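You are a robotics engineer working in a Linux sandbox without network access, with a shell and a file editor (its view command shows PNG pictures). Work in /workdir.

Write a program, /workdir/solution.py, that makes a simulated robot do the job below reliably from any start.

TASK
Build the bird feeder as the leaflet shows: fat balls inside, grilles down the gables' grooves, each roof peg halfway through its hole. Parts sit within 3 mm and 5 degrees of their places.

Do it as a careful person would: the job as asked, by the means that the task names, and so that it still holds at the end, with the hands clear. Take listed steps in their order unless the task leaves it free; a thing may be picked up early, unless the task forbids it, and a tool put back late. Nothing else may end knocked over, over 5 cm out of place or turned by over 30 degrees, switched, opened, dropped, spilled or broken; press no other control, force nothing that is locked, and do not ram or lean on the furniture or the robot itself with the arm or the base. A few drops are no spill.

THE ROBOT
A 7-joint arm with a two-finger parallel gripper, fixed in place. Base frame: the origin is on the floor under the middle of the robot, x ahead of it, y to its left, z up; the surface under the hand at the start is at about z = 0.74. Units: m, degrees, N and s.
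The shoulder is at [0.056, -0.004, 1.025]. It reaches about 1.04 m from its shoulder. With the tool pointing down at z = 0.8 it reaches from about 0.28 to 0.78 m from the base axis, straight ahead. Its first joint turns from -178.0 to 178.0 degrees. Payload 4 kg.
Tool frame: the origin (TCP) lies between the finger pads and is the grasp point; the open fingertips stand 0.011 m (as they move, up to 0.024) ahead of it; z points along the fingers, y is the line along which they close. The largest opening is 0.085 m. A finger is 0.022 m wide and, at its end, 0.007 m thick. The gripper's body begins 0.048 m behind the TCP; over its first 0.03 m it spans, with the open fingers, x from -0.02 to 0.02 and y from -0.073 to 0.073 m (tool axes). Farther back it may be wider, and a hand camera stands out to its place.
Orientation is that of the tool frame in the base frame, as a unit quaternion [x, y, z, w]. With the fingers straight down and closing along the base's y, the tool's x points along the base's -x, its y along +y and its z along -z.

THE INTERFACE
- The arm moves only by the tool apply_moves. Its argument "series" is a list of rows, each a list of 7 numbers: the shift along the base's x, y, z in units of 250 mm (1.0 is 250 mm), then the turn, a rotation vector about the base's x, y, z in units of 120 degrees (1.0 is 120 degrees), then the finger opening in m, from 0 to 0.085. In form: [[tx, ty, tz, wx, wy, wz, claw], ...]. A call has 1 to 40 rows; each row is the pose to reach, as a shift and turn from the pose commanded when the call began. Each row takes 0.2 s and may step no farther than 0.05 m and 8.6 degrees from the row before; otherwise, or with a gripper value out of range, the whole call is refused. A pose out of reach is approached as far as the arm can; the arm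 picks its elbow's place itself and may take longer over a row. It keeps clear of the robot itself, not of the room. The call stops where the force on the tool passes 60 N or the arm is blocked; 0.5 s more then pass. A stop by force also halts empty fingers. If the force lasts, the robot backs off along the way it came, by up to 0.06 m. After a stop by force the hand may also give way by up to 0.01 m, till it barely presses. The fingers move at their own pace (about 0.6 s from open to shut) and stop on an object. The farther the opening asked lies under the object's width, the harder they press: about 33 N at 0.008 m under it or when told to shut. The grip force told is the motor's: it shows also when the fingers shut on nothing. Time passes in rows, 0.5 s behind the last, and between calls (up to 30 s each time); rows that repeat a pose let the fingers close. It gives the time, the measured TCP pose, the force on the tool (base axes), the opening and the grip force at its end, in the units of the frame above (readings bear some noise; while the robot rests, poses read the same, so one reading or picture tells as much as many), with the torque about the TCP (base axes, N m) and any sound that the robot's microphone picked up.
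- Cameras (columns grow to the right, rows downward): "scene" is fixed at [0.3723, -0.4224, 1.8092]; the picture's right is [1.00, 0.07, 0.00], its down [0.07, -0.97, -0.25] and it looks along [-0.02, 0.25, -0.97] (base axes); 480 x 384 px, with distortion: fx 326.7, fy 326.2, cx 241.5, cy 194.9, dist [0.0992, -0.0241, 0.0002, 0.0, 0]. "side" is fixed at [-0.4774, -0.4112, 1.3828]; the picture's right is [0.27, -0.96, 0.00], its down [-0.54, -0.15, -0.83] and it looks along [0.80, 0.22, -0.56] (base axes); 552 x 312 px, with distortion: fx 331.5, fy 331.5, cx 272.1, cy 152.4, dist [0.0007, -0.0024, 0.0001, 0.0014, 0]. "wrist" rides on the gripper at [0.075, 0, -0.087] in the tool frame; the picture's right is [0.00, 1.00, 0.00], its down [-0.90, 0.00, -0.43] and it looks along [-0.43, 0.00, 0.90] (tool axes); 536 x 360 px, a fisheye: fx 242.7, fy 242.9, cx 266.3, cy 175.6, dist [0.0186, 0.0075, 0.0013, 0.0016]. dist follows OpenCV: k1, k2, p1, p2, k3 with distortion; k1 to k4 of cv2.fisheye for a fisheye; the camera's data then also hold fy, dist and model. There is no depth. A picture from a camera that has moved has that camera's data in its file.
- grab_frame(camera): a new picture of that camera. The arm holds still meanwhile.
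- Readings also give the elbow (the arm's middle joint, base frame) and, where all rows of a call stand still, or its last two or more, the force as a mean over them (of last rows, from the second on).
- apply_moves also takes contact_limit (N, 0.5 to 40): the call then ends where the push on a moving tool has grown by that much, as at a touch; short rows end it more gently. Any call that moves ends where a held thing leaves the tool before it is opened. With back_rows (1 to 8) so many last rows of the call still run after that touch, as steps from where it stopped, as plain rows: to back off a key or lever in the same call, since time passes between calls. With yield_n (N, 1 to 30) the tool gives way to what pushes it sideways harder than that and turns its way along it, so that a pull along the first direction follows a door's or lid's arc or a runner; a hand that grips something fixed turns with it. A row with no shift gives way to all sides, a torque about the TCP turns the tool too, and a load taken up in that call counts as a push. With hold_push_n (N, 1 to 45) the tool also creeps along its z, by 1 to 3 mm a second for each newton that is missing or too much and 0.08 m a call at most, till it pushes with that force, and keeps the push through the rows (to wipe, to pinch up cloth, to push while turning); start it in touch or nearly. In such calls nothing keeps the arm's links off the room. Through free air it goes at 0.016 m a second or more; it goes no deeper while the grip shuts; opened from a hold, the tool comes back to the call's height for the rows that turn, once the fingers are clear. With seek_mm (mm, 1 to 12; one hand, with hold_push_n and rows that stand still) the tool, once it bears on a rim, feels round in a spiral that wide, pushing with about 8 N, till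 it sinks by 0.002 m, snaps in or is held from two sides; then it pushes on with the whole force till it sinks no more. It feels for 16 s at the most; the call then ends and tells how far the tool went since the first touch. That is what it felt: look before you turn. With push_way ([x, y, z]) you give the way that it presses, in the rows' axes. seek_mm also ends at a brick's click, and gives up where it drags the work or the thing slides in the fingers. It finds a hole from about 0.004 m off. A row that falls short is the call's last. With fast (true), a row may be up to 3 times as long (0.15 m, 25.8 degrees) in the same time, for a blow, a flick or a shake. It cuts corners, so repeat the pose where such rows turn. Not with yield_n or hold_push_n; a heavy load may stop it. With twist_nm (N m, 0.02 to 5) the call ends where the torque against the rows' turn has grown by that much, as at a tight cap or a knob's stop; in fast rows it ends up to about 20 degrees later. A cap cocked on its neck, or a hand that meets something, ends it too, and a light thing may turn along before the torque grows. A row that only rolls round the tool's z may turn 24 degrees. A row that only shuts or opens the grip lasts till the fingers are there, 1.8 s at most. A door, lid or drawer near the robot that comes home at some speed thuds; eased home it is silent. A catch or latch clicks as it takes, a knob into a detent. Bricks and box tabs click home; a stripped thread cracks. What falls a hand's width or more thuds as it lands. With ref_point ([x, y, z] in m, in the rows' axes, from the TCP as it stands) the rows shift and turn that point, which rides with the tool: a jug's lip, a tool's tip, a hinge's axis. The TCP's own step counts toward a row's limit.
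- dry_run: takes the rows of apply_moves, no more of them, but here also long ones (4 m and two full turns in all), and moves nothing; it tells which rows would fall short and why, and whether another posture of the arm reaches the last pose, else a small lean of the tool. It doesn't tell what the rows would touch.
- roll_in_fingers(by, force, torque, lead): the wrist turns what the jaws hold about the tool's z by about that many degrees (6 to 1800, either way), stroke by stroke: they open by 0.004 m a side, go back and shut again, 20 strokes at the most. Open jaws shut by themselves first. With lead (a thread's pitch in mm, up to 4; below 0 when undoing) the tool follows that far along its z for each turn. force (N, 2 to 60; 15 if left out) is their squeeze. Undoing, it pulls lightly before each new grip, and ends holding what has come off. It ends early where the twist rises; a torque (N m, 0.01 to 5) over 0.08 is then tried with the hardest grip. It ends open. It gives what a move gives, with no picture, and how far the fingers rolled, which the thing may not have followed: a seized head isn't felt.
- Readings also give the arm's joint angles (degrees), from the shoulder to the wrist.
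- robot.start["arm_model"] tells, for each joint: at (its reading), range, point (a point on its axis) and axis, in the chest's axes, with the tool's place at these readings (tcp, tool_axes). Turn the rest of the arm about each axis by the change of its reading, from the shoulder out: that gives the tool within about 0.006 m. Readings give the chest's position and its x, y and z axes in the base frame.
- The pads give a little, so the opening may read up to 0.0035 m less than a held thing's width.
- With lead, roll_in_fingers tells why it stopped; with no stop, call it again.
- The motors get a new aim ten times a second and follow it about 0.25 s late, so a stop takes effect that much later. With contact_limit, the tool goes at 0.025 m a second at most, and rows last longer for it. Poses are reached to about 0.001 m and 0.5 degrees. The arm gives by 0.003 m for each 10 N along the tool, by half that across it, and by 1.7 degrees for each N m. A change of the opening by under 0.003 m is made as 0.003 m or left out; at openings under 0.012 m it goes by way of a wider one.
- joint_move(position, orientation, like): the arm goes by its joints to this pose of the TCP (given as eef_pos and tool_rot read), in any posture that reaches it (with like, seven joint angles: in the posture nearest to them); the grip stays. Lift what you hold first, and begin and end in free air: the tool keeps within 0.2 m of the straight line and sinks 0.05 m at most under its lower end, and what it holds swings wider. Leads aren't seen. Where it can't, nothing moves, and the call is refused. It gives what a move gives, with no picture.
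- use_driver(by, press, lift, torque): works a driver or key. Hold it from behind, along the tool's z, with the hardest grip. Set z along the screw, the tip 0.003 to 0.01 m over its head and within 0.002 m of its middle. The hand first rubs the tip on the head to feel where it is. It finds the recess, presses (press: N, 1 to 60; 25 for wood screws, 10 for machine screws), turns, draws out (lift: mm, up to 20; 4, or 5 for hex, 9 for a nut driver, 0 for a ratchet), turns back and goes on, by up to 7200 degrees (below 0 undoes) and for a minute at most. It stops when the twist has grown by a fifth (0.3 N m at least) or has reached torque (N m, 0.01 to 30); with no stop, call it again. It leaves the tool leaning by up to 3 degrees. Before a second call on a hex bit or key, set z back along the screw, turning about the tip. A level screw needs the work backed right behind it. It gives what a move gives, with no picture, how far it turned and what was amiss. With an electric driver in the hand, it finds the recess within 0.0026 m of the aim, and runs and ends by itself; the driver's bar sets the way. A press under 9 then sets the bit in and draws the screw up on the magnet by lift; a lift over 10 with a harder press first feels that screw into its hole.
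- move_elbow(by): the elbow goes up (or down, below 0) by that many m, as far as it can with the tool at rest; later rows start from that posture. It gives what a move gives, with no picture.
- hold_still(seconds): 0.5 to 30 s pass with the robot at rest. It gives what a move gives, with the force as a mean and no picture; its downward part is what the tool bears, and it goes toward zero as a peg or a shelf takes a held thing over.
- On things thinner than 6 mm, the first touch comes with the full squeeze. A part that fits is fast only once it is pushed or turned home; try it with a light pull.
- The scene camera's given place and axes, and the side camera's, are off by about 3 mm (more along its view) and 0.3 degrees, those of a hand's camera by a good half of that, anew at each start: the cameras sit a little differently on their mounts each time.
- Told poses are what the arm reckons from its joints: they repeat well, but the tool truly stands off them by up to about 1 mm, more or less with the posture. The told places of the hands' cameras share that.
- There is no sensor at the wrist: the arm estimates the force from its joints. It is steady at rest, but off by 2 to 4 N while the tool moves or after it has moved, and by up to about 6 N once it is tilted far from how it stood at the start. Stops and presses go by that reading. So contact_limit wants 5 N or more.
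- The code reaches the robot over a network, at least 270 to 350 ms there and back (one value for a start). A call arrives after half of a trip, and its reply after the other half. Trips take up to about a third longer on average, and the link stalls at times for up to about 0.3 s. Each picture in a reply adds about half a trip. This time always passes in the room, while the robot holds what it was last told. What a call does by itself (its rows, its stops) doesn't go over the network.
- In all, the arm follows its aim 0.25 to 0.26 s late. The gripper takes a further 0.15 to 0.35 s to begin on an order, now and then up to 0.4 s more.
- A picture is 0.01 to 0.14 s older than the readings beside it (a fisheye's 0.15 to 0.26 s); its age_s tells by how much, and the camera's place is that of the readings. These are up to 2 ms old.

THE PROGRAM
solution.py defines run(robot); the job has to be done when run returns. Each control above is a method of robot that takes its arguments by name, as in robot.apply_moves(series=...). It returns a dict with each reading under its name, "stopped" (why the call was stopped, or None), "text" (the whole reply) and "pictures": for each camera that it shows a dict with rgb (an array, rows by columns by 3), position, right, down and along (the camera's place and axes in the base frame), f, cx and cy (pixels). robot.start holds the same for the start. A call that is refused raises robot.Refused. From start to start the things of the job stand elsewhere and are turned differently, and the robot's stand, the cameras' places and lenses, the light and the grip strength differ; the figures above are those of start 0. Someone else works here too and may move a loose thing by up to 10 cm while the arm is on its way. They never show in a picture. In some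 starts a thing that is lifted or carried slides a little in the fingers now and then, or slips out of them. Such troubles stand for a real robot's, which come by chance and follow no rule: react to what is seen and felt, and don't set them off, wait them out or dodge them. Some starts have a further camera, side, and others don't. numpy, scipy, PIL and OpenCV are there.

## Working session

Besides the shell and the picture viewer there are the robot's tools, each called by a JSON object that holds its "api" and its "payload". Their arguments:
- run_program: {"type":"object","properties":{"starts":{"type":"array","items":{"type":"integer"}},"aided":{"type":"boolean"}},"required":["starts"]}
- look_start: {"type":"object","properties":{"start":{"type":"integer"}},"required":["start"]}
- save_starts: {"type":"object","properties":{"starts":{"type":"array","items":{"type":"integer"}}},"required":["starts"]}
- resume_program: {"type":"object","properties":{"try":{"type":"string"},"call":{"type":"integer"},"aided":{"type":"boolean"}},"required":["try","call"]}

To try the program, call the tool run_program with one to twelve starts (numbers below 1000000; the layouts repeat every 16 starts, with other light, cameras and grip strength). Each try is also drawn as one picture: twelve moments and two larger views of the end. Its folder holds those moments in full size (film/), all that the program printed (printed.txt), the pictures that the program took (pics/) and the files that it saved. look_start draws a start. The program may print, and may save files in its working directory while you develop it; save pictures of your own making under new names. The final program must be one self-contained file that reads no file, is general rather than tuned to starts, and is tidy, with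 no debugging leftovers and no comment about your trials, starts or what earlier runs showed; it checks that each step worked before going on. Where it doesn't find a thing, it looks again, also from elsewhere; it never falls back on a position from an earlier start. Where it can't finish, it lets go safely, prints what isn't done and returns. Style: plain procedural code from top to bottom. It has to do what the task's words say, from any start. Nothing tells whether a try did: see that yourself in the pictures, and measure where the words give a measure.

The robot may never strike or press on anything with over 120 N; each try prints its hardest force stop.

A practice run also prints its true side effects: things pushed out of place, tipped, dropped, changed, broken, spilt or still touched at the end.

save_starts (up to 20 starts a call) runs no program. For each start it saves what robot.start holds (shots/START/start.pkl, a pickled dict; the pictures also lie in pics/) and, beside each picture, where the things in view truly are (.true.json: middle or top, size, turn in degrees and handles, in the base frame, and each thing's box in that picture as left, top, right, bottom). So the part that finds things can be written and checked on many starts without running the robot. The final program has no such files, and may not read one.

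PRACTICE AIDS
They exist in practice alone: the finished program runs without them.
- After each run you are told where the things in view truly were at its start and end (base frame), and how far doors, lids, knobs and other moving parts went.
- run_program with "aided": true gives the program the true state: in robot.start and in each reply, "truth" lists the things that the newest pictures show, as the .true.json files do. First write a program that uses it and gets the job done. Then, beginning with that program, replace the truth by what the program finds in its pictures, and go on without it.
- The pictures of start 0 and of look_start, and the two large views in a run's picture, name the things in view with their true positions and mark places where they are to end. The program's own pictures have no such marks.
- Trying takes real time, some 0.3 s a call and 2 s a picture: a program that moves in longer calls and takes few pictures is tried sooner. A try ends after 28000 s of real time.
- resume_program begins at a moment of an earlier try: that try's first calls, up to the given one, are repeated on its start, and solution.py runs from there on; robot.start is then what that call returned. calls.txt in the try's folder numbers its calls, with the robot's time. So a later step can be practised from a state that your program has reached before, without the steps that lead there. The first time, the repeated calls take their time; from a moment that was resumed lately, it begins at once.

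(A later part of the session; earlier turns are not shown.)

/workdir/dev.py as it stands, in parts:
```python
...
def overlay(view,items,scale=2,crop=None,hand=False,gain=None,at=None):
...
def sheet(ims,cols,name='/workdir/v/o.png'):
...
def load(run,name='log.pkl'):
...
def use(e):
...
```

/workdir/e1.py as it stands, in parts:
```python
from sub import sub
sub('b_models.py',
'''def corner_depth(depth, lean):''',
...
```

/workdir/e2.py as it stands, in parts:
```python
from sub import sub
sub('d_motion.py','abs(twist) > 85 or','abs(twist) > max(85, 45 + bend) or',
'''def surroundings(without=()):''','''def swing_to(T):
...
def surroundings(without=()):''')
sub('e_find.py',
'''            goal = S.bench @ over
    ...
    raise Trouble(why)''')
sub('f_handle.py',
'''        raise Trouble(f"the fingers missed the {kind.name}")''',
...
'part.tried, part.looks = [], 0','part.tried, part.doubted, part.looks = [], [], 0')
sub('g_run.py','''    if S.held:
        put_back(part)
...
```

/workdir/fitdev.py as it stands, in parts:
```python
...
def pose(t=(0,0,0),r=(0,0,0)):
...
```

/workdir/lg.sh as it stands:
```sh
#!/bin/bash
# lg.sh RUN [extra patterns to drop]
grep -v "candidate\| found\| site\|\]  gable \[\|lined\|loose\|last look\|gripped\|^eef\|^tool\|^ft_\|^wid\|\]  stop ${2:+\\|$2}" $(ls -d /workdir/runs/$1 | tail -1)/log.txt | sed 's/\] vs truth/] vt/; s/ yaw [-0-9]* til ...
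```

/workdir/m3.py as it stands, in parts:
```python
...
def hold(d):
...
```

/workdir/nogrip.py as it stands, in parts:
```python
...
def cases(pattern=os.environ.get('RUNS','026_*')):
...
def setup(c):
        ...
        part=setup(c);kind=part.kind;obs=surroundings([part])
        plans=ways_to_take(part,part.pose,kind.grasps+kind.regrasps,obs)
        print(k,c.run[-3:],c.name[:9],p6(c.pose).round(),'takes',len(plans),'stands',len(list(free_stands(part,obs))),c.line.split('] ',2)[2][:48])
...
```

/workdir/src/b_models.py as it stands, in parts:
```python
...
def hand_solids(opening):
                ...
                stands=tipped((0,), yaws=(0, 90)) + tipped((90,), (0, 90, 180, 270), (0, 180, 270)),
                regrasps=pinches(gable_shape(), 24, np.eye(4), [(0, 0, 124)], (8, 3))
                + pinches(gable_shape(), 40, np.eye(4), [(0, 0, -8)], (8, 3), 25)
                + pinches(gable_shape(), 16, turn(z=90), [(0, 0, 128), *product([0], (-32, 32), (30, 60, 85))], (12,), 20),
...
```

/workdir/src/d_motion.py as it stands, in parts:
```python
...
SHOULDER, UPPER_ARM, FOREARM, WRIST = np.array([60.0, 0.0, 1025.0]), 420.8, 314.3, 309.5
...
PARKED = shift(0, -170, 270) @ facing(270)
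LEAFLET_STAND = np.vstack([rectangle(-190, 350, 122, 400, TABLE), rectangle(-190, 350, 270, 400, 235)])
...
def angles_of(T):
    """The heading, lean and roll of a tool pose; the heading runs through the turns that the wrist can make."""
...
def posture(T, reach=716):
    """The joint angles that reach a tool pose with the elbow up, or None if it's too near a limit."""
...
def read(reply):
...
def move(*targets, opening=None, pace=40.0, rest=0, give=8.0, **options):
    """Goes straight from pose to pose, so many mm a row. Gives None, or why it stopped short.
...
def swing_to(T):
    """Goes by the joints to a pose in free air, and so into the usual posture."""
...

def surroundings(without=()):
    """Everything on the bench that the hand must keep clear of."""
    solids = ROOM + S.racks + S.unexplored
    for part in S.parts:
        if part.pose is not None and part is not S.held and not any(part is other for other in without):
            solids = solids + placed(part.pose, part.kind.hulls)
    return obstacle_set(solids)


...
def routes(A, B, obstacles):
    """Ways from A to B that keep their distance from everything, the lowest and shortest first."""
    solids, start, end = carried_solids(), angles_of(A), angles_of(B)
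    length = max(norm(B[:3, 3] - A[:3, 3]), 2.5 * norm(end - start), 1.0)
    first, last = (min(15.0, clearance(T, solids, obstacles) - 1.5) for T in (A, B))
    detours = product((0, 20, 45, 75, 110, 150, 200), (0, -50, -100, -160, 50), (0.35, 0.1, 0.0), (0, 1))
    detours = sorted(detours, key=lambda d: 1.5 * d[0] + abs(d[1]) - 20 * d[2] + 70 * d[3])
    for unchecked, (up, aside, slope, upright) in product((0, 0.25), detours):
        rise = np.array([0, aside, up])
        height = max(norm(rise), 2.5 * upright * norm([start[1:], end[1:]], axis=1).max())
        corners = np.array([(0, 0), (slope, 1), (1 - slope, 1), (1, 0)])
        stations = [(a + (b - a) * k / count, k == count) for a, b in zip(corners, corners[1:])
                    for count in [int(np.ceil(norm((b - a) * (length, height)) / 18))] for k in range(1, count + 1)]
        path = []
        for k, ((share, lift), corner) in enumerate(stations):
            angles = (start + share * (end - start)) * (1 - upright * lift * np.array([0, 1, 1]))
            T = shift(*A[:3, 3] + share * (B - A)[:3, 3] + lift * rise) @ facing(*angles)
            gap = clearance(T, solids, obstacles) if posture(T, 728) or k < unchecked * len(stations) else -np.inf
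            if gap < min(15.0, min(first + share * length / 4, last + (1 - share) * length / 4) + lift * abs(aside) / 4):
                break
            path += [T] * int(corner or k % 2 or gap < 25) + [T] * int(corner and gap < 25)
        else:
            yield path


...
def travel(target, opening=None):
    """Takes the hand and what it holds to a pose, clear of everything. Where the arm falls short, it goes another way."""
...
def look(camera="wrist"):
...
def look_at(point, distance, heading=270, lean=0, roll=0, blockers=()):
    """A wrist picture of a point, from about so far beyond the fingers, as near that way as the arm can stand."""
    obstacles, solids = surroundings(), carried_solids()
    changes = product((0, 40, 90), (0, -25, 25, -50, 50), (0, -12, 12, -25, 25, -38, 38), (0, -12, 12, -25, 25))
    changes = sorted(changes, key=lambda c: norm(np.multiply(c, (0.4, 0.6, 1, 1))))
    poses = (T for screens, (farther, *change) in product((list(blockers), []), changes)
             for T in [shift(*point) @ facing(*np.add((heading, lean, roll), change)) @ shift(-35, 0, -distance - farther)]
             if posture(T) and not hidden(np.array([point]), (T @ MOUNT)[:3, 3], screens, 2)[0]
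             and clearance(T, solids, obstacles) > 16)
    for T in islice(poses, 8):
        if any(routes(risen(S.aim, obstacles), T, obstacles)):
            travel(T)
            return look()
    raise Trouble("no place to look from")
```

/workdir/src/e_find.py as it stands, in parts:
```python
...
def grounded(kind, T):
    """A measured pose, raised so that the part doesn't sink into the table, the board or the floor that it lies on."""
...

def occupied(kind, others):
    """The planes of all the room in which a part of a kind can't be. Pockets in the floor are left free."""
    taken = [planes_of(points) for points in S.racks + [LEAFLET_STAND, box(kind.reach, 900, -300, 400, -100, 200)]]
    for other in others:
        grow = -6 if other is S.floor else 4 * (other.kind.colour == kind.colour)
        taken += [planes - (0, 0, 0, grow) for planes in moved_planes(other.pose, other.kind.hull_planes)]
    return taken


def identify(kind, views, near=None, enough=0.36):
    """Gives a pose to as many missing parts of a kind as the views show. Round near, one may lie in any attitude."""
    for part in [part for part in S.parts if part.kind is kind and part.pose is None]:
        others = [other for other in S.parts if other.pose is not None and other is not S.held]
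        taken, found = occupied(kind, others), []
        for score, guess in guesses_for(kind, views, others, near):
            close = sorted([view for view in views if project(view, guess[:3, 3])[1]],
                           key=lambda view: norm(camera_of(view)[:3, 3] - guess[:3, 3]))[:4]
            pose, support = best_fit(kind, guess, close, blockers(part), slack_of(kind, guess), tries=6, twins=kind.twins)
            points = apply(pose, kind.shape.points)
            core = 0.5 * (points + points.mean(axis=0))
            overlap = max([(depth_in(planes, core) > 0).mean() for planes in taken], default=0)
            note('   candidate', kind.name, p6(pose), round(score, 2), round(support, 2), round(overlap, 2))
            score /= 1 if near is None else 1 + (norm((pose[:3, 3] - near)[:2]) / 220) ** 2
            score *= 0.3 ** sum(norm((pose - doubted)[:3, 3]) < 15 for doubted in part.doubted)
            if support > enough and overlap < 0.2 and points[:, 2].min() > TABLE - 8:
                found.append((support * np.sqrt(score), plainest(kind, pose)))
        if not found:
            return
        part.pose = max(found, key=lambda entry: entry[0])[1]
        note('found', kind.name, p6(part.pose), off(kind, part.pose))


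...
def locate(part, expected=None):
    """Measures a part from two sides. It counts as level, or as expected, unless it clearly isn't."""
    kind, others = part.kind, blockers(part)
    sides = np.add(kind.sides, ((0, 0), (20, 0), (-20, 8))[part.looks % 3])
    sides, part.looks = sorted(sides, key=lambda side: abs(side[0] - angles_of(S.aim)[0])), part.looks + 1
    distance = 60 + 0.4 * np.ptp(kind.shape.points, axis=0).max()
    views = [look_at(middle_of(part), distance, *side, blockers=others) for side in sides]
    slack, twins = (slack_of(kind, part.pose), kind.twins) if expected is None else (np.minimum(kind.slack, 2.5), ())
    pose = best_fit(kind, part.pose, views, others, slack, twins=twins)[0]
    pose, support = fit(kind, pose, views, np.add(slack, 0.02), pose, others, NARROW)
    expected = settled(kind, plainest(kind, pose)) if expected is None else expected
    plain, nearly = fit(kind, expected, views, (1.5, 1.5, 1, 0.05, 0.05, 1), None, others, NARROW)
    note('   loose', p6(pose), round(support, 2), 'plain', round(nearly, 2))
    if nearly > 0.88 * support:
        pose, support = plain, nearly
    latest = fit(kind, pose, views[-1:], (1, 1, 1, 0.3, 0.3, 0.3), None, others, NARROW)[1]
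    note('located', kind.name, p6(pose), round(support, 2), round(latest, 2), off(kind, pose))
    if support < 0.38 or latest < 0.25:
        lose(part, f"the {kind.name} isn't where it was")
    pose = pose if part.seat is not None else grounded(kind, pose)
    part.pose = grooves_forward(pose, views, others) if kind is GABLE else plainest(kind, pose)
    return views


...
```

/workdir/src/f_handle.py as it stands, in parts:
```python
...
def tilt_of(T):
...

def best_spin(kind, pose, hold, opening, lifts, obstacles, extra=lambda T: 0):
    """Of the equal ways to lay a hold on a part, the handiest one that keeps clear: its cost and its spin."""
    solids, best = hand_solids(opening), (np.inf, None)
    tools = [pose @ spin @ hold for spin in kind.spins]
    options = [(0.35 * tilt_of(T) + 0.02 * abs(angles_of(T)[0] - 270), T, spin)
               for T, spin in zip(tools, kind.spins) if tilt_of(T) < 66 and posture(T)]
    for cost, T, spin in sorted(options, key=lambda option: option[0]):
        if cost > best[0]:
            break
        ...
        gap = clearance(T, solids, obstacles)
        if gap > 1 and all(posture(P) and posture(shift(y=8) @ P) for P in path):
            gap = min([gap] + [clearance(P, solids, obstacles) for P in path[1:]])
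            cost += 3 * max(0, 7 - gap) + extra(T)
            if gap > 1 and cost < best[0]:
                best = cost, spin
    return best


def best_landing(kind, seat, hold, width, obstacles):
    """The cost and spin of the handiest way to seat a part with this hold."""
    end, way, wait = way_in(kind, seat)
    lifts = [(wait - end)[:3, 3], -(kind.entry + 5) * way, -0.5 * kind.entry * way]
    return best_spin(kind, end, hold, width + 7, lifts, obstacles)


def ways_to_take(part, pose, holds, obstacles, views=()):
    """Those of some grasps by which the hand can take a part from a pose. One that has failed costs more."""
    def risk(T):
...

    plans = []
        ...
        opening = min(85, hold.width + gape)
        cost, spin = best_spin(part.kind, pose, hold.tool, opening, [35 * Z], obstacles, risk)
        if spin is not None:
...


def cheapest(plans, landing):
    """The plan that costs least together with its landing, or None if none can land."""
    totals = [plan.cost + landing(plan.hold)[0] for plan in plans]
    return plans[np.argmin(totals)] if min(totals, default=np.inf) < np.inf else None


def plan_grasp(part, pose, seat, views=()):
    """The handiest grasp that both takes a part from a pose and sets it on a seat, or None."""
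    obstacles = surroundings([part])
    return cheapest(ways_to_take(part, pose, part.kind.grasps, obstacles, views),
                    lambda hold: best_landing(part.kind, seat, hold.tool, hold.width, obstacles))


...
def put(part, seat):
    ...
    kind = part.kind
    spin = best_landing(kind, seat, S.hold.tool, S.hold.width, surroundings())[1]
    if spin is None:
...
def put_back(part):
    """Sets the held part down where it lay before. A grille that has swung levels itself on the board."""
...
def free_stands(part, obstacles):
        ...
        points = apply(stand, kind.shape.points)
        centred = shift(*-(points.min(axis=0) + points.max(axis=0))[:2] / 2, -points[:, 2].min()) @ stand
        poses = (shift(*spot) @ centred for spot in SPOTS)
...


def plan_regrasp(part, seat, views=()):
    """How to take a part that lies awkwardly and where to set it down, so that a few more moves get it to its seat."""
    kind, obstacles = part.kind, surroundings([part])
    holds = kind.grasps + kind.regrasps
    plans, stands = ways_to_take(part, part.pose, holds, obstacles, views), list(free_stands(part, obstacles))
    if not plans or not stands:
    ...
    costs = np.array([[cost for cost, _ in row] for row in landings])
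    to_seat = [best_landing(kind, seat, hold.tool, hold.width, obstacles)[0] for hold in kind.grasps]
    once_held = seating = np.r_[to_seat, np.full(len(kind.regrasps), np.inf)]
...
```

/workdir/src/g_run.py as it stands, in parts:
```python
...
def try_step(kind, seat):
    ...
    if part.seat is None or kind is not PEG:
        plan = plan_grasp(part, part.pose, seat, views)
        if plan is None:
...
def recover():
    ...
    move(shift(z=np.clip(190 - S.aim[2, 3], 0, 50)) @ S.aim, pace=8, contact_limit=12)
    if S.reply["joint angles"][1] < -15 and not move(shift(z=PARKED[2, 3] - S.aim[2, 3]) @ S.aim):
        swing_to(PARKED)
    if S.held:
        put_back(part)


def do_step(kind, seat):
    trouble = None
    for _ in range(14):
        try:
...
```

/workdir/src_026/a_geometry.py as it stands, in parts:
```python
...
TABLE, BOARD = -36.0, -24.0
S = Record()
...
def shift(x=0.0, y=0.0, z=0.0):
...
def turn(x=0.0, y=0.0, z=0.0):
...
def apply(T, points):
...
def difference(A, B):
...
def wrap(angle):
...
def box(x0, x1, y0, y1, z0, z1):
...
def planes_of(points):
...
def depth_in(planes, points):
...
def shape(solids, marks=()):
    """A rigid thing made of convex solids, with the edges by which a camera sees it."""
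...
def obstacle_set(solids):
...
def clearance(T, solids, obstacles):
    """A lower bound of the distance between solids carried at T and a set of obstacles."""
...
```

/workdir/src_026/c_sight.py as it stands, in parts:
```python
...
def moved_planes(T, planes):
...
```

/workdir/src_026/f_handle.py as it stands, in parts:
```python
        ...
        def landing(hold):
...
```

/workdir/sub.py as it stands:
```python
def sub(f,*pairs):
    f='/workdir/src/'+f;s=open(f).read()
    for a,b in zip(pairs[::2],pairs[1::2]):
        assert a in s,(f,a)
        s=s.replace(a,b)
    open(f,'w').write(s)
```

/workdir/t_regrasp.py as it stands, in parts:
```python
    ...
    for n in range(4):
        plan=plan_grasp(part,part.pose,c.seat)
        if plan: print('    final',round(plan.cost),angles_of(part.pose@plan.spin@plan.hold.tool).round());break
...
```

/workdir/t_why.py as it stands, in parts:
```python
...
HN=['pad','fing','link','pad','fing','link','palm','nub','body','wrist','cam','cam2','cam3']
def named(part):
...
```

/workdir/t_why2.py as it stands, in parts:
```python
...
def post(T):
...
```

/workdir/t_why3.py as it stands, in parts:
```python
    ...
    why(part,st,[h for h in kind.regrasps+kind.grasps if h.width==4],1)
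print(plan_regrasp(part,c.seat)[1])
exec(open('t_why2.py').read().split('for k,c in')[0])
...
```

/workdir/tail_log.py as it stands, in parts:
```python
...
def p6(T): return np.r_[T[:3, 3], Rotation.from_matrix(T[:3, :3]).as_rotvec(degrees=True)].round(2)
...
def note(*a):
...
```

View /workdir/v/o.png

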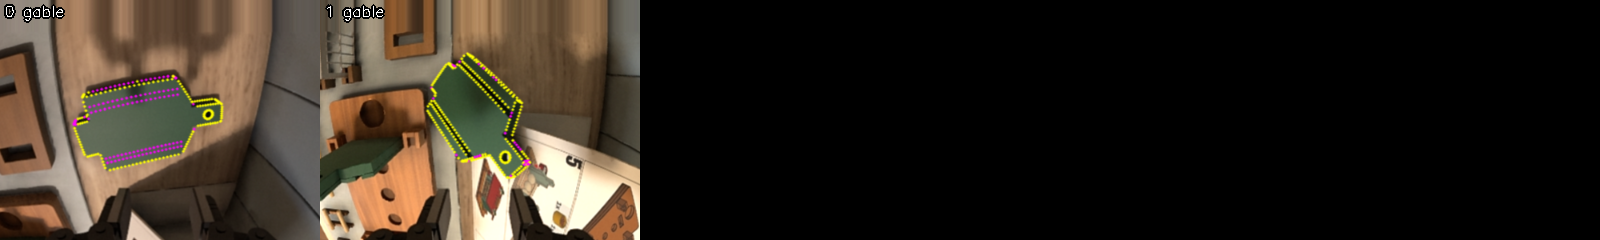

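```bash
cd /workdir; cat > t_leaf.py <<'E'
from dev import *
seen={}
for d in sorted(glob.glob('shots/*')):
    n=int(d.split('/')[1]);T={}
    for f in glob.glob(d+'/pics/*.true.json'):
        j=json.load(open(f))
        for t in (j if isinstance(j,list) else j.get('things',j)): T[t['name']]=t
    if 'feeder floor' in T and 'bird feeder leaflet' in T and n%16 not in seen:
        F=shift(*np.array(T['feeder floor']['centre'])*1000)@turn(z=T['feeder floor']['yaw']);l=T['bird feeder leaflet']
        seen[n%16]=1;print(n,apply(inv(F),np.array(l['centre'])*1000).round(),l['size'],wrap(l['yaw']-T['feeder floor']['yaw']),l.get('tilt'),[k for k in T if 'stand' in k or 'easel' in k])
ims=[]
for r in ('027_*804','027_*808','027_*805'):
    E=load(r);i=next(k for k,e in enumerate(E) if e['call']>{'4':76,'8':76,'5':121}[r[-1]] and e['held'] is None and sum(p[1] is None for p in e['parts']))
    for e in E[i:i+3]: use(e);ims.append(overlay(e['view'],[],1))
sheet(ims,3)
E
python t_leaf.py; grep -n "DROP" -A12 runs/027_start804/log.txt | tail -13 | cut -c1-150
```

```text
10 [ 32. 252.  97.] [0.42, 0.193, 0.265] -1.0 0 []
13 [129. 238.  97.] [0.42, 0.193, 0.265] -3.0 0 []
27 [ 71. 240.  97.] [0.42, 0.193, 0.265] -1.0 0 []
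3 [ 94. 245.  97.] [0.42, 0.193, 0.265] 1.0 0 []
37 [112. 234.  97.] [0.42, 0.193, 0.265] -1.0 0 []
9 [ 67. 229.  97.] [0.42, 0.193, 0.265] 0.0 0 []
167:[89/30] DROP gable 7 20 [-143.84 86.07 281.7]
168-[89/30] TROUBLE forced drop
169-[97/33]  candidate gable [-143.43 164.81 -18.45 0.25 -5.31 -178.7] 1.0 0.35 0.38
170-[97/33]  candidate gable [-143.75 192.09 -18.74 -1.26 -1.76 -177.29] 0.96 0.31 0.81
171-[97/33]  candidate gable [-143.59 163.09 -19.33 -0.02 2.68 0.85] 0.78 0.3 0.38
172-[97/33]  candidate gable [-145.1 212.82 -16.65 -0.25 -0.46 2.51] 0.77 0.22 1.0
173-[97/33]  candidate gable [-87.32 0.16 0.99 -0.27 -0.99 0.73] 0.59 0.62 1.0
174-[97/33]  candidate gable [-80.52 -13.25 15.02 -0.03 -3.26 8.25] 0.5 0.24 0.69
175-[97/33]  candidate gable [-144.1 116.81 -6.86 -2.06 1.66 177.61] 0.48 0.2 0.0
176-[97/33]  candidate gable [-142.36 139.43 -14.31 -61.18 -1.06 2.21] 1.0 0.45 1.0
177-[97/33]  candidate gable [-142.83 147.46 -30.83 -41.98 -0.6  1.93] 0.95 0.42 1.0
178-[97/33]  candidate gable [-141.85 228.17 67.21 2.14 165.05 -66.17] 0.9 0.31 1.0
179-[97/33]  candidate gable [-142.38 140.26 -15.51 1.5 -89.4 -153.76] 0.89 0.46 1.0
```

View /workdir/v/o.png

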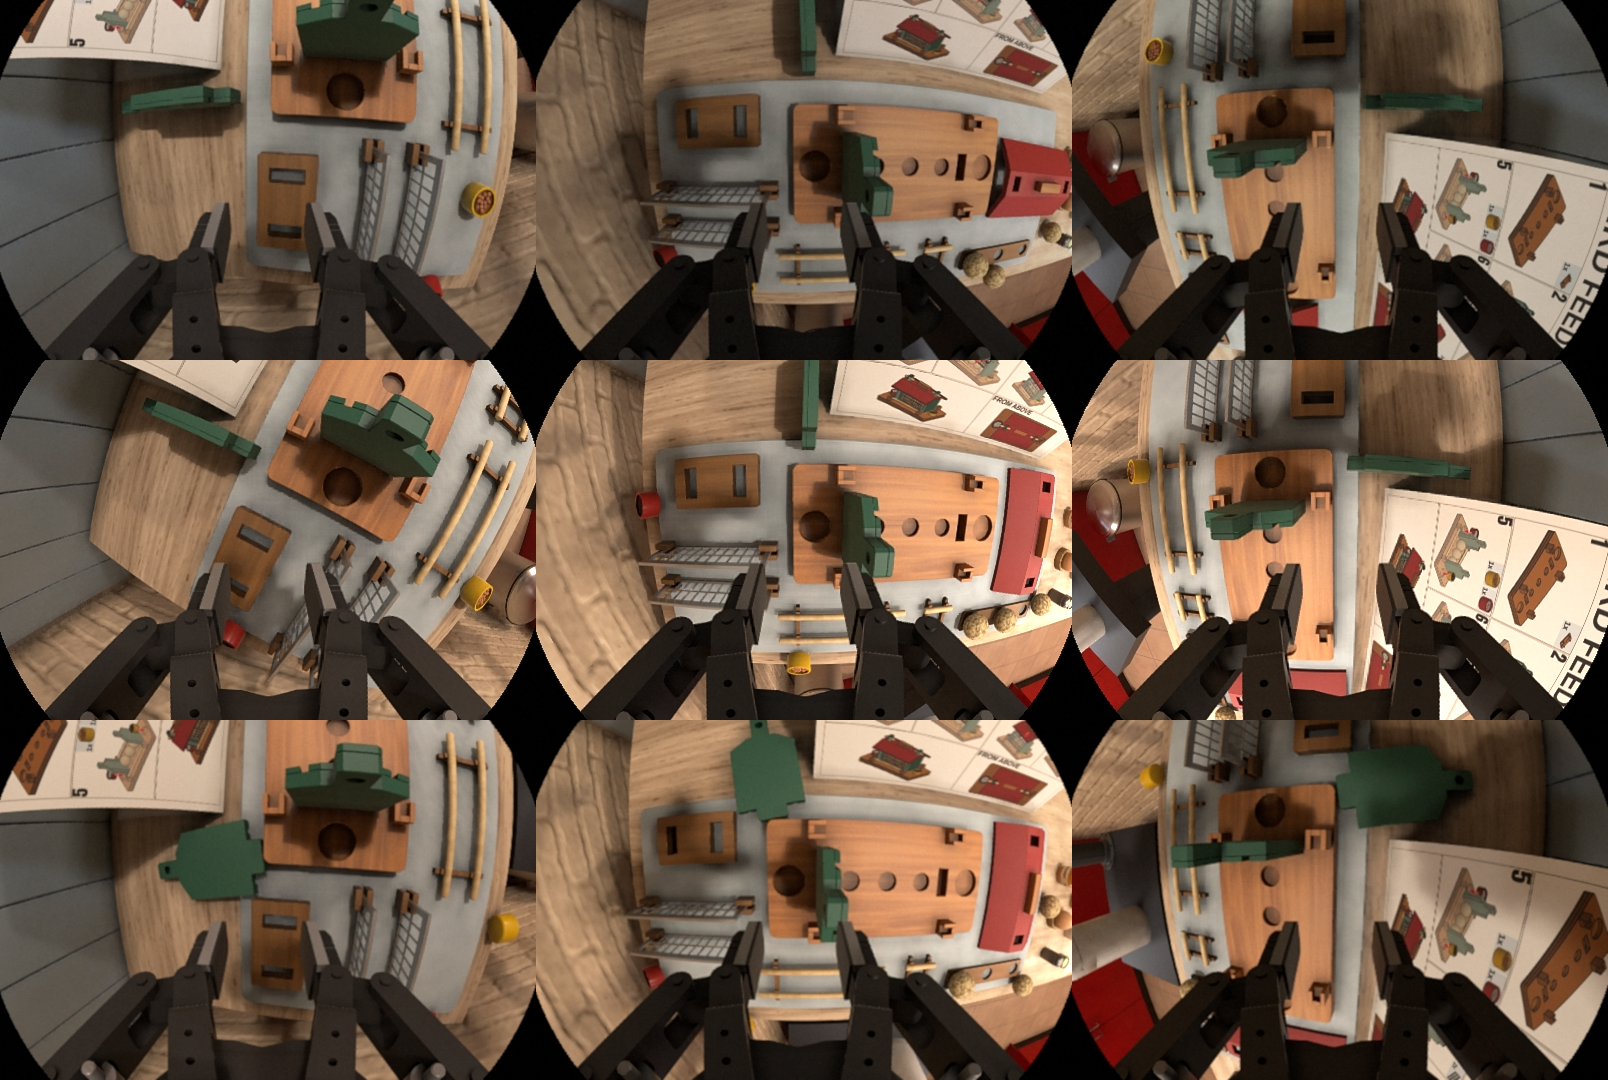

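```bash
cd /workdir; grep -v "candidate\| site\|\]  gable \[\|lined\|stop " runs/027_start805/log.txt | awk '/DROP/{n++} n>=2' | cut -c1-170 | head -30;  grep -B8 "found gable" runs/027_start805/log.txt | tail -9 | cut -c1-150; ./lg.sh 027_start811 | awk '/DROP/{n++} n>=2' | cut -c1-190 | head -40
```

```text
[134/31] DROP gable 8 20 [-112.01 82.23 283.5]
[134/31] TROUBLE forced drop
[153/38]  joints [39.3, -8.8, 13.4, 137.2, 2.4, 51.5, -27.4] [-191.88 -120.67 156.47] [300. -25. -0.]
[164/43]  joints [22.1, -11.9, 15.8, 134.6, 3.8, 57.1, -78.9] [417.5 -180.31 180.] [300. 0. -0.]
[176/49] TROUBLE a gable wasn't found
[193/56]  joints [19.8, -8.2, -3.6, 136.8, -0.7, 51.3, -22.9] [-191.88 -120.67 156.47] [300. -25. -0.]
[204/61]  joints [8.6, -11.3, 4.7, 134.3, 1.2, 56.8, -74.7] [417.5 -180.31 180.] [300. 0. -0.]
[216/67] TROUBLE a gable wasn't found
[233/74]  joints [3.7, -8.3, -17.0, 136.3, -3.4, 51.6, -18.4] [-191.88 -120.67 156.47] [300. -25. -0.]
[244/79]  joints [-4.7, -11.1, -6.1, 134.2, -1.3, 56.6, -70.4] [417.5 -180.31 180.] [300. -0. -0.]
[256/85] found gable [-178.61 199.82 -6.2 47.44 -66.15 82.76] vs truth [-16.3 39.9 76.3] yaw 33 tilt 95
[261/87]  loose [-174.83 193.44 -21.8 50.81 -60.3 95.21] 0.14 plain 0.11
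[261/87] located gable [-174.83 193.44 -21.8 50.81 -60.3 95.21] 0.14 0.2 vs truth [-12.5 33.5 60.7] yaw 42 tilt 95
[261/87] TROUBLE the gable isn't where it was
[269/90] found gable [-70.74 -2.7 18.83 -0.83 0.2 17.33] vs truth [15. -3.5 19.3] yaw -163 tilt 0
[274/92]  loose [-85.96 0.82 8.76 -0.95 2.17 -3.15] 0.45 plain 0.49
[274/92] located gable [-85.88 1.33 -7.07 -0. -0. -1.64] 0.49 0.48 vs truth [-0.2 0.6 -6.6] yaw 178 tilt 0
[274/92] grooves 13.84
[274/92] plan 13.1 [358.36 0. -0.] 40
[277/93] last look [1.62 -0.29 0.5 0.11 0.23 -0.21] 0.55 vs truth [1.4 0.3 -6.1] yaw 178 tilt 0
[280/93] gripped 23.9 40.0 [-0.13 -0.29 -0.23 -0.14 -0.02 -0.1]
[285/94] grip [0.73 -0.41 -4.82 0.1 0.18 -0.13] 0.75 [0.88 -0.49 -6.04 0.16 -0.17 -0.2] 0.78 vs truth [-1.4 1.1 -1.5] yaw -180 tilt 1
[287/95] grip [1.13 -0.39 -4.76 0.1 0.4 -0.12] 0.65 [1.14 -0.33 -6.16 0.05 -0.05 -0.03] 0.68 vs truth [-0.3 0.4 -1.6] yaw -180 tilt 0
[294/96] grip [1.19 -0.34 -4.72 0.07 0.44 -0.14] 0.66 [1.14 -0.38 -6.11 0.1 -0.05 -0.16] 0.68 vs truth [-1.1 0.1 -1.6] yaw -180 tilt 1
[296/96] put 0 -1.29 [-0.7 -0.84 -1.29] [0.17 0.05 0.18] [-3.5, 2.1, 3.4] False False
[304/98]  loose [90.21 1.55 0.05 -0.17 0.05 -179.93] 0.49 plain 0.49
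[304/98] located gable [90.35 1.64 0.02 -0.05 0.14 -179.96] 0.49 0.36 vs truth [0. 0.3 0.5] yaw -180 tilt 0
[304/98] grooves 27.82
[304/98] FITTED gable 0.9 0.3 TRUE [90.3 1.4 -0.5] yaw -0 tilt 0 floor [2.3 0.6 0.]
[306/98]  joints [-105.4, 15.5, -135.9, 115.6, 11.2, 75.8, -34.2] [125.94 1.5 194.] [360. 0. -0.]
[269/90]  candidate gable [-57.91 -36.89 16.04 0.56 0.25 34.52] 0.87 0.21 0.0
[269/90]  candidate gable [-152.23 99.01 -13.91 -66.86 -77.57 -58.94] 1.0 0.55 0.81
[269/90]  candidate gable [-152.25 98.99 -14.11 -66.86 -77.46 -58.94] 1.0 0.55 0.81
[269/90]  candidate gable [-152.15 98.58 -16.16 -64.92 -77.11 -60.75] 1.0 0.51 0.81
[269/90]  candidate gable [-152.21 98.98 -14.18 -66.87 -77.35 -58.89] 0.99 0.54 0.81
[269/90]  candidate gable [-172.06 194.08 -27.9 53.82 -53.29 100.1] 0.99 0.17 0.38
[269/90]  candidate gable [-152.26 99.01 -14.01 -66.87 -77.54 -58.95] 0.99 0.55 0.81
[269/90]  candidate gable [-165.65 197.12 -28.58 62.93 -48.32 73.97] 0.98 0.18 0.38
[269/90] found gable [-70.74 -2.7 18.83 -0.83 0.2 17.33] vs truth [15. -3.5 19.3] yaw -163 tilt 0
[131/31] DROP gable 0 20 [-299.  56.56 166.6]
[131/31] TROUBLE forced drop
[152/39]  joints [61.0, -31.9, 75.4, 126.2, 33.5, 66.8, -2.5] [0. -205. 160.] [270. -0. -0.]
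[154/40]  joints [92.2, -57.2, 80.1, 104.4, 55.6, 90.3, 70.4] [300. -185. 180.] [270. 0. -0.]
[156/41]  joints [175.4, -56.4, 94.5, 82.2, 56.1, 90.5, 13.5] [365. -60. 180.] [360. 0. -0.]
[156/41]  short [49.44 -9.21 -1.39 0. 0.16 -0.12] [-214.25 48.17 187.79] [360. 0. -0.] [175.4, -56.4, 94.5, 82.2, 56.1, 90.5, 13.5] [-164.81 38.96 186
[157/41]  joints [175.5, -56.1, 94.4, 81.5, 55.8, 91.0, 13.8] [-164.81 38.96 186.4] [359.88 -0.16 -0.]
[157/41]  short [99.14 -18.21 2.43 0.08 0.08 -0.12] [-265.15 57.68 188.47] [360. -0. 0.] [175.5, -56.1, 94.4, 81.5, 55.8, 91.0, 13.8] [-166.01 39.46 1
[158/41]  joints [175.2, -55.7, 94.0, 81.2, 55.7, 91.1, 14.1] [-166.01 39.46 190.9] [359.88 -0.08 0.08]
[158/41]  short [99.14 -16.71 7.73 0.32 0.49 -0.12] [-265.15 57.68 188.47] [360. -0. 0.] [175.2, -55.7, 94.0, 81.2, 55.7, 91.1, 14.1] [-166.01 40.96 1
[158/41] TROUBLE the arm fell short
[159/41]  joints [175.3, -55.7, 94.0, 81.2, 55.7, 91.1, 14.1] [-166.01 40.96 196.2] [359.88 -0.49 0.32]
[160/41]  joints [175.3, -56.1, 89.6, 78.6, 57.0, 95.8, 13.4] [-166.01 40.96 196.2] [359.88 -0.49 0.32]
[160/41]  short [1.4 0.5 -49.2 0.08 0.24 -0.57] [-166.01 40.96 270.] [359.88 -0.49 0.32] [175.3, -56.1, 89.6, 78.6, 57.0, 95.8, 13.4] [-164.61 41.46 2
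[161/41]  joints [175.4, -55.3, 91.0, 78.5, 55.9, 94.9, 14.0] [-164.61 41.46 220.8] [359.31 -0.73 0.4]
[161/41]  short [102.25 -28.28 32.23 0.27 0.79 -20.69] [-267.26 69.65 188.47] [380. 0. -0.] [175.4, -55.3, 91.0, 78.5, 55.9, 94.9, 14.0] [-165.01 41.3
[162/41]  joints [175.5, -55.3, 90.9, 78.2, 55.9, 95.2, 14.6] [-165.01 41.36 220.7] [359.31 -0.73 0.4]
[162/41]  short [101.45 -27.98 33.73 0.27 0.79 -20.21] [-267.26 69.65 188.47] [380. 0. 0.] [175.5, -55.3, 90.9, 78.2, 55.9, 95.2, 14.6] [-165.81 41.66
[163/41]  joints [175.3, -55.1, 90.6, 78.1, 55.9, 95.1, 14.8] [-165.81 41.66 222.2] [359.79 -0.73 0.4]
[163/41]  short [101.35 -26.78 36.63 0.54 1.17 -20.12] [-267.26 69.65 188.47] [380. -0. 0.] [175.3, -55.1, 90.6, 78.1, 55.9, 95.1, 14.8] [-165.91 42.8
[163/41] TROUBLE the arm fell short
[164/41]  joints [175.3, -55.1, 90.6, 78.1, 55.9, 95.1, 14.8] [-165.91 42.86 225.1] [359.88 -1.05 0.73]
[165/41]  joints [175.2, -53.0, 90.6, 75.4, 53.8, 96.6, 16.7] [-165.91 42.86 225.1] [359.88 -1.05 0.73]
[165/41]  short [1.3 -0.2 -22. -0.24 0.57 -0.08] [-165.91 42.86 270.] [359.88 -1.05 0.73] [175.2, -53.0, 90.6, 75.4, 53.8, 96.6, 16.7] [-164.61 42.66 
[166/41]  joints [175.5, -53.0, 90.9, 75.0, 53.8, 96.7, 16.4] [-164.61 42.66 248.] [359.79 -1.62 0.48]
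[166/41]  short [118.44 -7.24 55.56 2.11 9.36 19.29] [-283.74 51.7 192.14] [340. 8. -0.] [175.5, -53.0, 90.9, 75.0, 53.8, 96.7, 16.4] [-165.31 44.46 2
[167/41]  joints [175.1, -52.9, 90.7, 75.2, 53.8, 96.2, 16.0] [-165.31 44.46 247.7] [359.31 -1.54 0.4]
[167/41]  short [118.54 -6.04 56.86 2.53 9.62 18.74] [-283.74 51.7 192.14] [340. 8. -0.] [175.1, -52.9, 90.7, 75.2, 53.8, 96.2, 16.0] [-165.21 45.66 2
[168/41]  joints [175.3, -52.5, 90.6, 74.6, 53.6, 96.7, 16.2] [-165.21 45.66 249.] [358.74 -1.87 0.71]
[168/41]  short [117.94 -6.64 61.56 2.62 9.68 18.75] [-283.74 51.7 192.14] [340. 8. -0.] [175.3, -52.5, 90.6, 74.6, 53.6, 96.7, 16.2] [-165.81 45.06 2
[168/41] TROUBLE the arm fell short
[169/41]  joints [175.3, -52.6, 90.6, 74.6, 53.6, 96.7, 16.2] [-165.81 45.06 253.7] [358.74 -1.95 0.79]
[170/41]  joints [175.6, -51.5, 90.2, 72.3, 52.9, 98.6, 17.3] [-165.81 45.06 253.7] [358.74 -1.95 0.79]
[171/41]  joints [31.0, -8.1, 0.3, 114.0, -0.2, 74.1, -30.6] [-165.81 45.06 270.] [358.74 -1.95 0.79]
[176/43] located gable [-300.04 57.65 -5.71 -0.  -0.01 179.8] 0.54 0.46 vs truth [-0.1 0.5 0.8] t 0
[176/43] grooves 23.38
[176/43] plan 1.8 [359.8 0.  0.01] 40
[182/44]  !! stopped in row 6: the held thing left the tool; the commanded pose is now the measured one [] [0.6, -1.3, -4.4]
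[182/44]  short [-0.33 0.01 0.24 0.32 0. 0.12] [-299.37 57.36 167.86] [359.76 0.  0.] [34.6, 47.8, -23.6, 55.8, 17.8, 79.3, 35.6] [-299.7 57.37 168.1]
[182/44] TROUBLE stopped in row 6: the held thing left the tool; the commanded pose is now the measured one
```

```bash
cd /workdir; cat > e3.py <<'E'
from sub import sub
sub('d_motion.py','1.5 * d[0] + abs(d[1]) - 20 * d[2]','1.5 * d[0] + max(-d[1], 3 * d[1]) - 20 * d[2]',
'''            travel(T)
            return look()''','''            travel(T)
            if abs(S.reply["joint angles"][2]) > 25:
                before = S.reply["joint angles"][:3]
                read(S.robot.move_elbow(by=0.2))
                note('   elbow', before, S.reply["joint angles"][:3], difference(S.aim, S.tool), S.reply['text'][:60].replace('\\n', ' '))
            return look()''')
sub('g_run.py','''    if S.reply["joint angles"][1] < -15 and not move(shift(z=PARKED[2, 3] - S.aim[2, 3]) @ S.aim):
        swing_to(PARKED)
    if S.held:
        put_back(part)
''','''    if S.held:
        put_back(part)
    elif abs(S.reply["joint angles"][2]) > 80:
        move(shift(z=PARKED[2, 3] - S.aim[2, 3]) @ S.aim)
        if S.aim[2, 3] > 210:
            swing_to(PARKED)
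''')
sub('b_models.py','[(0, 0, -8)], (8, 3), 25)','[(0, 0, -13)], (6, 3), 25)','[(0, 0, 124)], (8, 3))','[(0, 0, 124)], (6, 3))')
sub('e_find.py',
'''def occupied(kind, others):
    """The planes of all the room in which a part of a kind can't be. Pockets in the floor are left free."""
    taken = [planes_of(points) for points in S.racks + [LEAFLET_STAND, box(kind.reach, 900, -300, 400, -100, 200)]]
    for other in others:
        grow = -6 if other is S.floor else 4 * (other.kind.colour == kind.colour)
        taken += [planes - (0, 0, 0, grow) for planes in moved_planes(other.pose, other.kind.hull_planes)]
    return taken
''','''def overlap(kind, T, others, solids=()):
    """The share of a part's core at T that lies in other parts or in solids. Pockets in the floor are left free."""
    taken, points = [planes_of(points) for points in solids], apply(T, kind.shape.points)
    for other in others:
        grow = -6 if other is S.floor else 4 * (other.kind.colour == kind.colour)
        taken += [planes - (0, 0, 0, grow) for planes in moved_planes(other.pose, other.kind.hull_planes)]
    return max([(depth_in(planes, (points + points.mean(axis=0)) / 2) > 0).mean() for planes in taken], default=0)
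''',
'''        taken, found = occupied(kind, others), []
''','''        barred, found = S.racks + [LEAFLET_STAND, box(kind.reach, 900, -300, 400, -100, 200)], []
''',
'''            points = apply(pose, kind.shape.points)
            core = 0.5 * (points + points.mean(axis=0))
            overlap = max([(depth_in(planes, core) > 0).mean() for planes in taken], default=0)
            note('   candidate', kind.name, p6(pose), round(score, 2), round(support, 2), round(overlap, 2))
''','''            possible = overlap(kind, pose, others, barred) < 0.2 and apply(pose, kind.shape.points)[:, 2].min() > TABLE - 8
            note('   candidate', kind.name, p6(pose), round(score, 2), round(support, 2), possible)
''',
'if support > enough and overlap < 0.2 and points[:, 2].min() > TABLE - 8:','if possible and support > enough:',
'''    if support < 0.38 or latest < 0.25:''','''    alike = [other for other in S.parts if other.kind is kind and other is not part and other.seat is not None]
    if support < 0.38 or latest < 0.25 or overlap(kind, pose, alike) > 0.2:''')
E
python e3.py; RUNS='027_*' python t_regrasp.py 0 1; RUNS='027_*' python t_why.py 1 | sed 's/np.float64//g';  python t_regrasp.py 11 16 17 1
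```

```text
{'gable': (48, 278), 'fat ball': (1, 0), 'perch': (10, 15), 'roof peg': (10, 18), 'sunflower seed cup': (16, 49), 'peanut cup': (16, 49), 'grille': (2, 40), 'roof': (3, 4)}
0 800 gable [-229.  143.  -27.  -64.  -73.  -62.] takes 0
    NONE
1 806 gable [-162.  112.   -4.  -60.  -17. -114.] takes 0
    NONE
1 gable [-162.  112.   -4.  -60.  -17. -114.]
     gap -11.1 posture True [406.  53.  11.] w 24 at 0 [((-11.1), 'pad', 'leaflet'), ((-8.0), 'fing', 'leaflet')]
     gap -11.1 posture True [226. -53. -11.] w 24 at 0 [((-11.1), 'pad', 'leaflet'), ((-8.0), 'fing', 'leaflet')]
     gap -12.5 posture True [228. -38. -10.] w 24 at 0 [((-12.5), 'pad', 'leaflet'), ((-9.4), 'fing', 'leaflet')]
     gap -34.1 posture False [413. -27.  10.] w 24 at 0 [((-34.1), 'link', 'leaflet'), ((-32.6), 'nub', 'leaflet')]
{'gable': (48, 278), 'fat ball': (1, 0), 'perch': (10, 15), 'roof peg': (10, 18), 'sunflower seed cup': (16, 49), 'peanut cup': (16, 49), 'grille': (2, 40), 'roof': (3, 4)}
1 705 grille [ -94.  -97.    7.   -0.  -66. -167.] takes 0
    NONE
11 713 gable [-137.   93.    1.  -34.  -92.    5.] takes 0
    NONE
16 718 gable [-215.   66.    4. -109.    7. -141.] takes 0
    NONE
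17 719 gable [-154.    9.   21.  -26.  -79.   35.] takes 0
    NONE
```

```bash
cd /workdir; RUNS='027_*' python t_why.py 0 | sed 's/np.float64//g'; cat > t_why4.py <<'E'
exec(open('t_why2.py').read().split('for k,c in')[0])
for k,c in enumerate(cases()):
    if k not in [int(a) for a in sys.argv[1:]]: continue
    part=setup(c);kind=part.kind;part.pose=grounded(kind,part.pose);obs=surroundings([part]);print(k,apply(inv(S.bench),SHOULDER));R=[]
    for h in kind.grasps+kind.regrasps:
        so=hand_solids(min(85,h.width+kind.gape/2))
        T=part.pose@h.tool
        if tilt_of(T)<66 and h.width==40:
            c_=sorted((round(clearance(T,[s],obstacle_set([o])),1),a,b) for a,s in zip(HN,so) for b,o in named(part))[:1]
            R.append((clearance(T,so,obs),T[:3,3].round(),angles_of(T).round(),post(T),c_))
    for r in sorted(R,key=lambda r:-r[0])[:6]: print('   ',*r[1:])
E
RUNS='027_*' python t_why4.py 0 1| sed 's/np.float64//g';python t_why4.py 11 16 17| sed 's/np.float64//g'
```

```text
0 gable [-229.  143.  -27.  -64.  -73.  -62.]
     gap -2.1 posture True [458.  15.   1.] w 40 at 0 [((-2.1), 'fing', 'leaflet'), ((-1.9), 'fing', 'board')]
     gap -2.1 posture True [278. -15.  -1.] w 40 at 0 [((-2.1), 'fing', 'leaflet'), ((-1.9), 'fing', 'board')]
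     gap -2.1 posture True [458.  15.   1.] w 40 at 0 [((-2.1), 'fing', 'leaflet'), ((-1.0), 'pad', 'board')]
     gap -2.9 posture False [459. -60.   1.] w 24 at 0 [((-2.9), 'link', 'leaflet'), ((-2.7), 'pad', 'table')]
0 [  33.16 -444.21  249.  ]
    [-226.  126.  -11.] [458.  15.   1.] [551.  -7.  31. 156.] [((-2.1), 'fing', 'leaflet')]
    [-226.  126.  -11.] [278. -15.  -1.] [551.  -7.  31. -24.] [((-2.1), 'fing', 'leaflet')]
    [-226.  125.   -8.] [458.  15.   1.] [551.  -7.  31. 156.] [((-2.1), 'fing', 'leaflet')]
    [-226.  125.   -8.] [278. -15.  -1.] [551.  -7.  31. -24.] [((-2.1), 'fing', 'leaflet')]
    [-225.  121.  -10.] [458.  30.   1.] [475. -76.  10.  85.] [((-3.4), 'fing', 'board')]
    [-225.  121.  -10.] [278. -30.  -1.] [475. -76.  10. -95.] [((-3.4), 'fing', 'board')]
1 [  84.44 -444.52  249.  ]
    [-174.   95.    1.] [408.  38.  10.] [505. -68.  41.  36.] [((-15.0), 'fing', 'floor0')]
    [-175.   94.    3.] [408.  38.  10.] [504. -68.  41.  37.] [((-15.0), 'fing', 'floor0')]
    [-175.   94.    3.] [228. -38. -10.] [ 504.  -68.   41. -143.] [((-15.0), 'fing', 'floor0')]
    [-177.   93.   -3.] [226. -53. -11.] [ 516.  -78.   56. -158.] [((-15.0), 'fing', 'floor0')]
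    [-174.   95.    1.] [228. -38. -10.] [ 505.  -68.   41. -144.] [((-15.0), 'fing', 'floor0')]
    [-178.   91.   -1.] [226. -53. -11.] [ 516.  -77.   56. -158.] [((-15.0), 'fing', 'floor0')]
11 [  80.9  -475.48  249.  ]
    [-115.   93.   20.] [155.  20.  24.] [ 640.   31.   73. -107.] [((-8.1), 'link', 'leaflet')]
    [-115.   93.   20.] [335. -20. -24.] [640.  31.  73.  73.] [((-8.1), 'link', 'leaflet')]
    [-120.   95.   21.] [158.   6.  24.] [ 687.   18.   88. -119.] [((-13.4), 'link', 'leaflet')]
    [-120.   95.   21.] [338.  -6. -24.] [687.  18.  88.  61.] [((-13.4), 'link', 'leaflet')]
    [-120.   94.   18.] [158.   6.  24.] [ 686.   18.   87. -119.] [((-13.8), 'link', 'leaflet')]
    [-120.   94.   18.] [338.  -6. -24.] [686.  18.  87.  61.] [((-13.8), 'link', 'leaflet')]
16 [ 133.7  -495.33  249.  ]
    [-232.   65.   19.] [358.  15.   5.] [702. -14.  82.  45.] [((0.5), 'pad', 'rack')]
    [-232.   65.   19.] [178. -15.  -5.] [ 702.  -14.   82. -135.] [((0.5), 'pad', 'rack')]
    [-237.   65.   17.] [177. -30.  -5.] ('span', 756) [((-2.0), 'pad', 'rack')]
    [-237.   65.   17.] [357.  30.   5.] ('span', 756) [((-2.0), 'pad', 'rack')]
    [-232.   65.   16.] [358.  15.   5.] [702. -14.  82.  45.] [((-2.4), 'pad', 'rack')]
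    [-232.   65.   16.] [178. -15.  -5.] [ 702.  -14.   82. -135.] [((-2.4), 'pad', 'rack')]
17 [  84.4  -443.09  249.  ]
    [-139.   22.   34.] [366.  -9. -39.] [693.  16. 106.  80.] [((-2.8), 'pad', 'floor0')]
    [-139.   22.   34.] [186.   9.  39.] [ 693.   16.  106. -100.] [((-2.8), 'pad', 'floor0')]
    [-140.   20.   32.] [186.   9.  39.] [ 691.   16.  105. -100.] [((-5.0), 'pad', 'floor0')]
    [-140.   20.   32.] [366.  -9. -39.] [691.  16. 105.  80.] [((-5.0), 'pad', 'floor0')]
    [-136.   20.   31.] [181.  22.  40.] [670.  26.  99. -94.] [((-14.4), 'wrist', 'leaflet')]
    [-135.   22.   33.] [181.  22.  40.] [671.  26. 100. -95.] [((-14.4), 'wrist', 'leaflet')]
```

```bash
cd /workdir; cat > e4.py <<'E'
from sub import sub
sub('f_handle.py',
'''def best_spin(kind, pose, hold, opening, lifts, obstacles, extra=lambda T: 0):
    """Of the equal ways to lay a hold on a part, the handiest one that keeps clear: its cost and its spin."""''',
'''def best_spin(kind, pose, hold, opening, lifts, obstacles, extra=lambda T: 0, margin=1.0):
    """Of the equal ways to lay a hold on a part, the handiest one that keeps clear: its cost and its spin."""''',
'if gap > 1 and all(posture(P)','if gap > margin and all(posture(P)',
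'''            cost += 3 * max(0, 7 - gap) + extra(T)
            if gap > 1 and cost < best[0]:''','''            cost += 3 * max(0, 7 - gap) + 40 * max(0, 1 - gap) + extra(T)
            if gap > margin and cost < best[0]:''',
'def ways_to_take(part, pose, holds, obstacles, views=()):','def ways_to_take(part, holds, obstacles, views, margin):',
'cost, spin = best_spin(part.kind, pose, hold.tool, opening, [35 * Z], obstacles, risk)','cost, spin = best_spin(part.kind, part.pose, hold.tool, opening, [35 * Z], obstacles, risk, margin)',
'''def cheapest(plans, landing):
    """The plan that costs least together with its landing, or None if none can land."""
    totals = [plan.cost + landing(plan.hold)[0] for plan in plans]
    return plans[np.argmin(totals)] if min(totals, default=np.inf) < np.inf else None


def plan_grasp(part, pose, seat, views=()):
    """The handiest grasp that both takes a part from a pose and sets it on a seat, or None."""
    obstacles = surroundings([part])
    return cheapest(ways_to_take(part, pose, part.kind.grasps, obstacles, views),
                    lambda hold: best_landing(part.kind, seat, hold.tool, hold.width, obstacles))
''','''def plan_grasp(part, seat, views):
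    """The handiest grasp that both takes a part and sets it on a seat, or None."""
    obstacles = surroundings(part)
    plans = ways_to_take(part, part.kind.grasps, obstacles, views, 1.0)
    totals = [plan.cost + best_landing(part.kind, seat, plan.hold, obstacles)[0] for plan in plans]
    return plans[np.argmin(totals)] if min(totals, default=np.inf) < np.inf else None
''',
'def best_landing(kind, seat, hold, width, obstacles):','def best_landing(kind, seat, hold, obstacles):',
'return best_spin(kind, end, hold, width + 7, lifts, obstacles)','return best_spin(kind, end, hold.tool, hold.width + 7, lifts, obstacles)',
'best_landing(kind, seat, S.hold.tool, S.hold.width, surroundings())','best_landing(kind, seat, S.hold, surroundings())',
'best_landing(kind, seat, hold.tool, hold.width, obstacles)[0] for hold in kind.grasps','best_landing(kind, seat, hold, obstacles)[0] for hold in kind.grasps',
'def plan_regrasp(part, seat, views=()):','def plan_regrasp(part, seat, views):',
'kind, obstacles = part.kind, surroundings([part])','kind, obstacles = part.kind, surroundings(part)',
'ways_to_take(part, part.pose, holds, obstacles, views), list','ways_to_take(part, holds, obstacles, views, -2.5), list')
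sub('d_motion.py','def surroundings(without=()):','def surroundings(but=None):',
'part is not S.held and not any(part is other for other in without):','part is not S.held and part is not but:')
sub('g_run.py','plan_grasp(part, part.pose, seat, views)','plan_grasp(part, seat, views)')
import re
for f in ('t_regrasp.py','nogrip.py','t_why.py','t_why2.py','t_why3.py','t_why4.py','tail_droptest.py'):
    s=open(f).read()
    s=s.replace('surroundings([part])','surroundings(part)').replace('ways_to_take(part,part.pose,kind.grasps+kind.regrasps,surroundings(part))','ways_to_take(part,kind.grasps+kind.regrasps,surroundings(part),(),-2.5)').replace('ways_to_take(part,part.pose,kind.grasps+kind.regrasps,obs)','ways_to_take(part,kind.grasps+kind.regrasps,obs,(),-2.5)')
    s=s.replace('plan_grasp(part,part.pose,c.seat)','plan_grasp(part,c.seat,())').replace('plan_regrasp(part,c.seat)','plan_regrasp(part,c.seat,())').replace('S.hold.tool, S.hold.width, surroundings()','S.hold, surroundings()')
    open(f,'w').write(s)
E
python e4.py;  RUNS='027_*' python t_regrasp.py 0 1; python t_regrasp.py 1 3 5 10 11 16 17
```

```text
{'gable': (48, 278), 'fat ball': (1, 0), 'perch': (10, 15), 'roof peg': (10, 18), 'sunflower seed cup': (16, 49), 'peanut cup': (16, 49), 'grille': (2, 40), 'roof': (3, 4)}
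0 800 gable [-229.  143.  -27.  -64.  -73.  -62.] takes 4
    NONE
1 806 gable [-162.  112.   -4.  -60.  -17. -114.] takes 0
    NONE
{'gable': (48, 278), 'fat ball': (1, 0), 'perch': (10, 15), 'roof peg': (10, 18), 'sunflower seed cup': (16, 49), 'peanut cup': (16, 49), 'grille': (2, 40), 'roof': (3, 4)}
1 705 grille [ -94.  -97.    7.   -0.  -66. -167.] takes 0
    NONE
3 705 roof peg [-45. -59.   5.   0.   0. 179.] takes 0
    NONE
5 706 roof peg [ -23.  -85.  -19.   -0.   -0. -179.] takes 4
regrasp 180 4 9 28
    -> [  80. -141.   -9.   -0.    0.    1.] 56 [271.  -8.  -0.] [271.   0.  -0.] 5.1 s
    final 11 [181.   0.   0.]
10 709 roof peg [ -32. -114.  -19.   -0.    0.  157.] takes 0
    NONE
11 713 gable [-137.   93.    1.  -34.  -92.    5.] takes 0
    NONE
16 718 gable [-215.   66.    4. -109.    7. -141.] takes 0
    NONE
17 719 gable [-154.    9.   21.  -26.  -79.   35.] takes 0
    NONE
```

```bash
cd /workdir; python - <<'E'
from sub import sub
sub('f_handle.py','-points[:, 2].min()) @ stand','2 - points[:, 2].min()) @ stand')
s=open('/workdir/tail_droptest.py').read()
s=s[:s.index('PLANS = ')]+"PLANS = [((0, 1, 5, 6, 7, 8, 9, 10, 11, 12), (7, 9, 10, 11, 12)), ((0, 1, 5, 6, 7, 8, 9, 10, 11, 13), (8, 9, 10, 11, 13))]\n"
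open('/workdir/tail_droptest.py','w').write(s)
E
RUNS='027_*' python t_regrasp.py 0; python build.py log droptest
```

```text
{'gable': (48, 278), 'fat ball': (1, 0), 'perch': (10, 15), 'roof peg': (10, 18), 'sunflower seed cup': (16, 49), 'peanut cup': (16, 49), 'grille': (2, 40), 'roof': (3, 4)}
0 800 gable [-229.  143.  -27.  -64.  -73.  -62.] takes 4
    NONE
1780 lines
```

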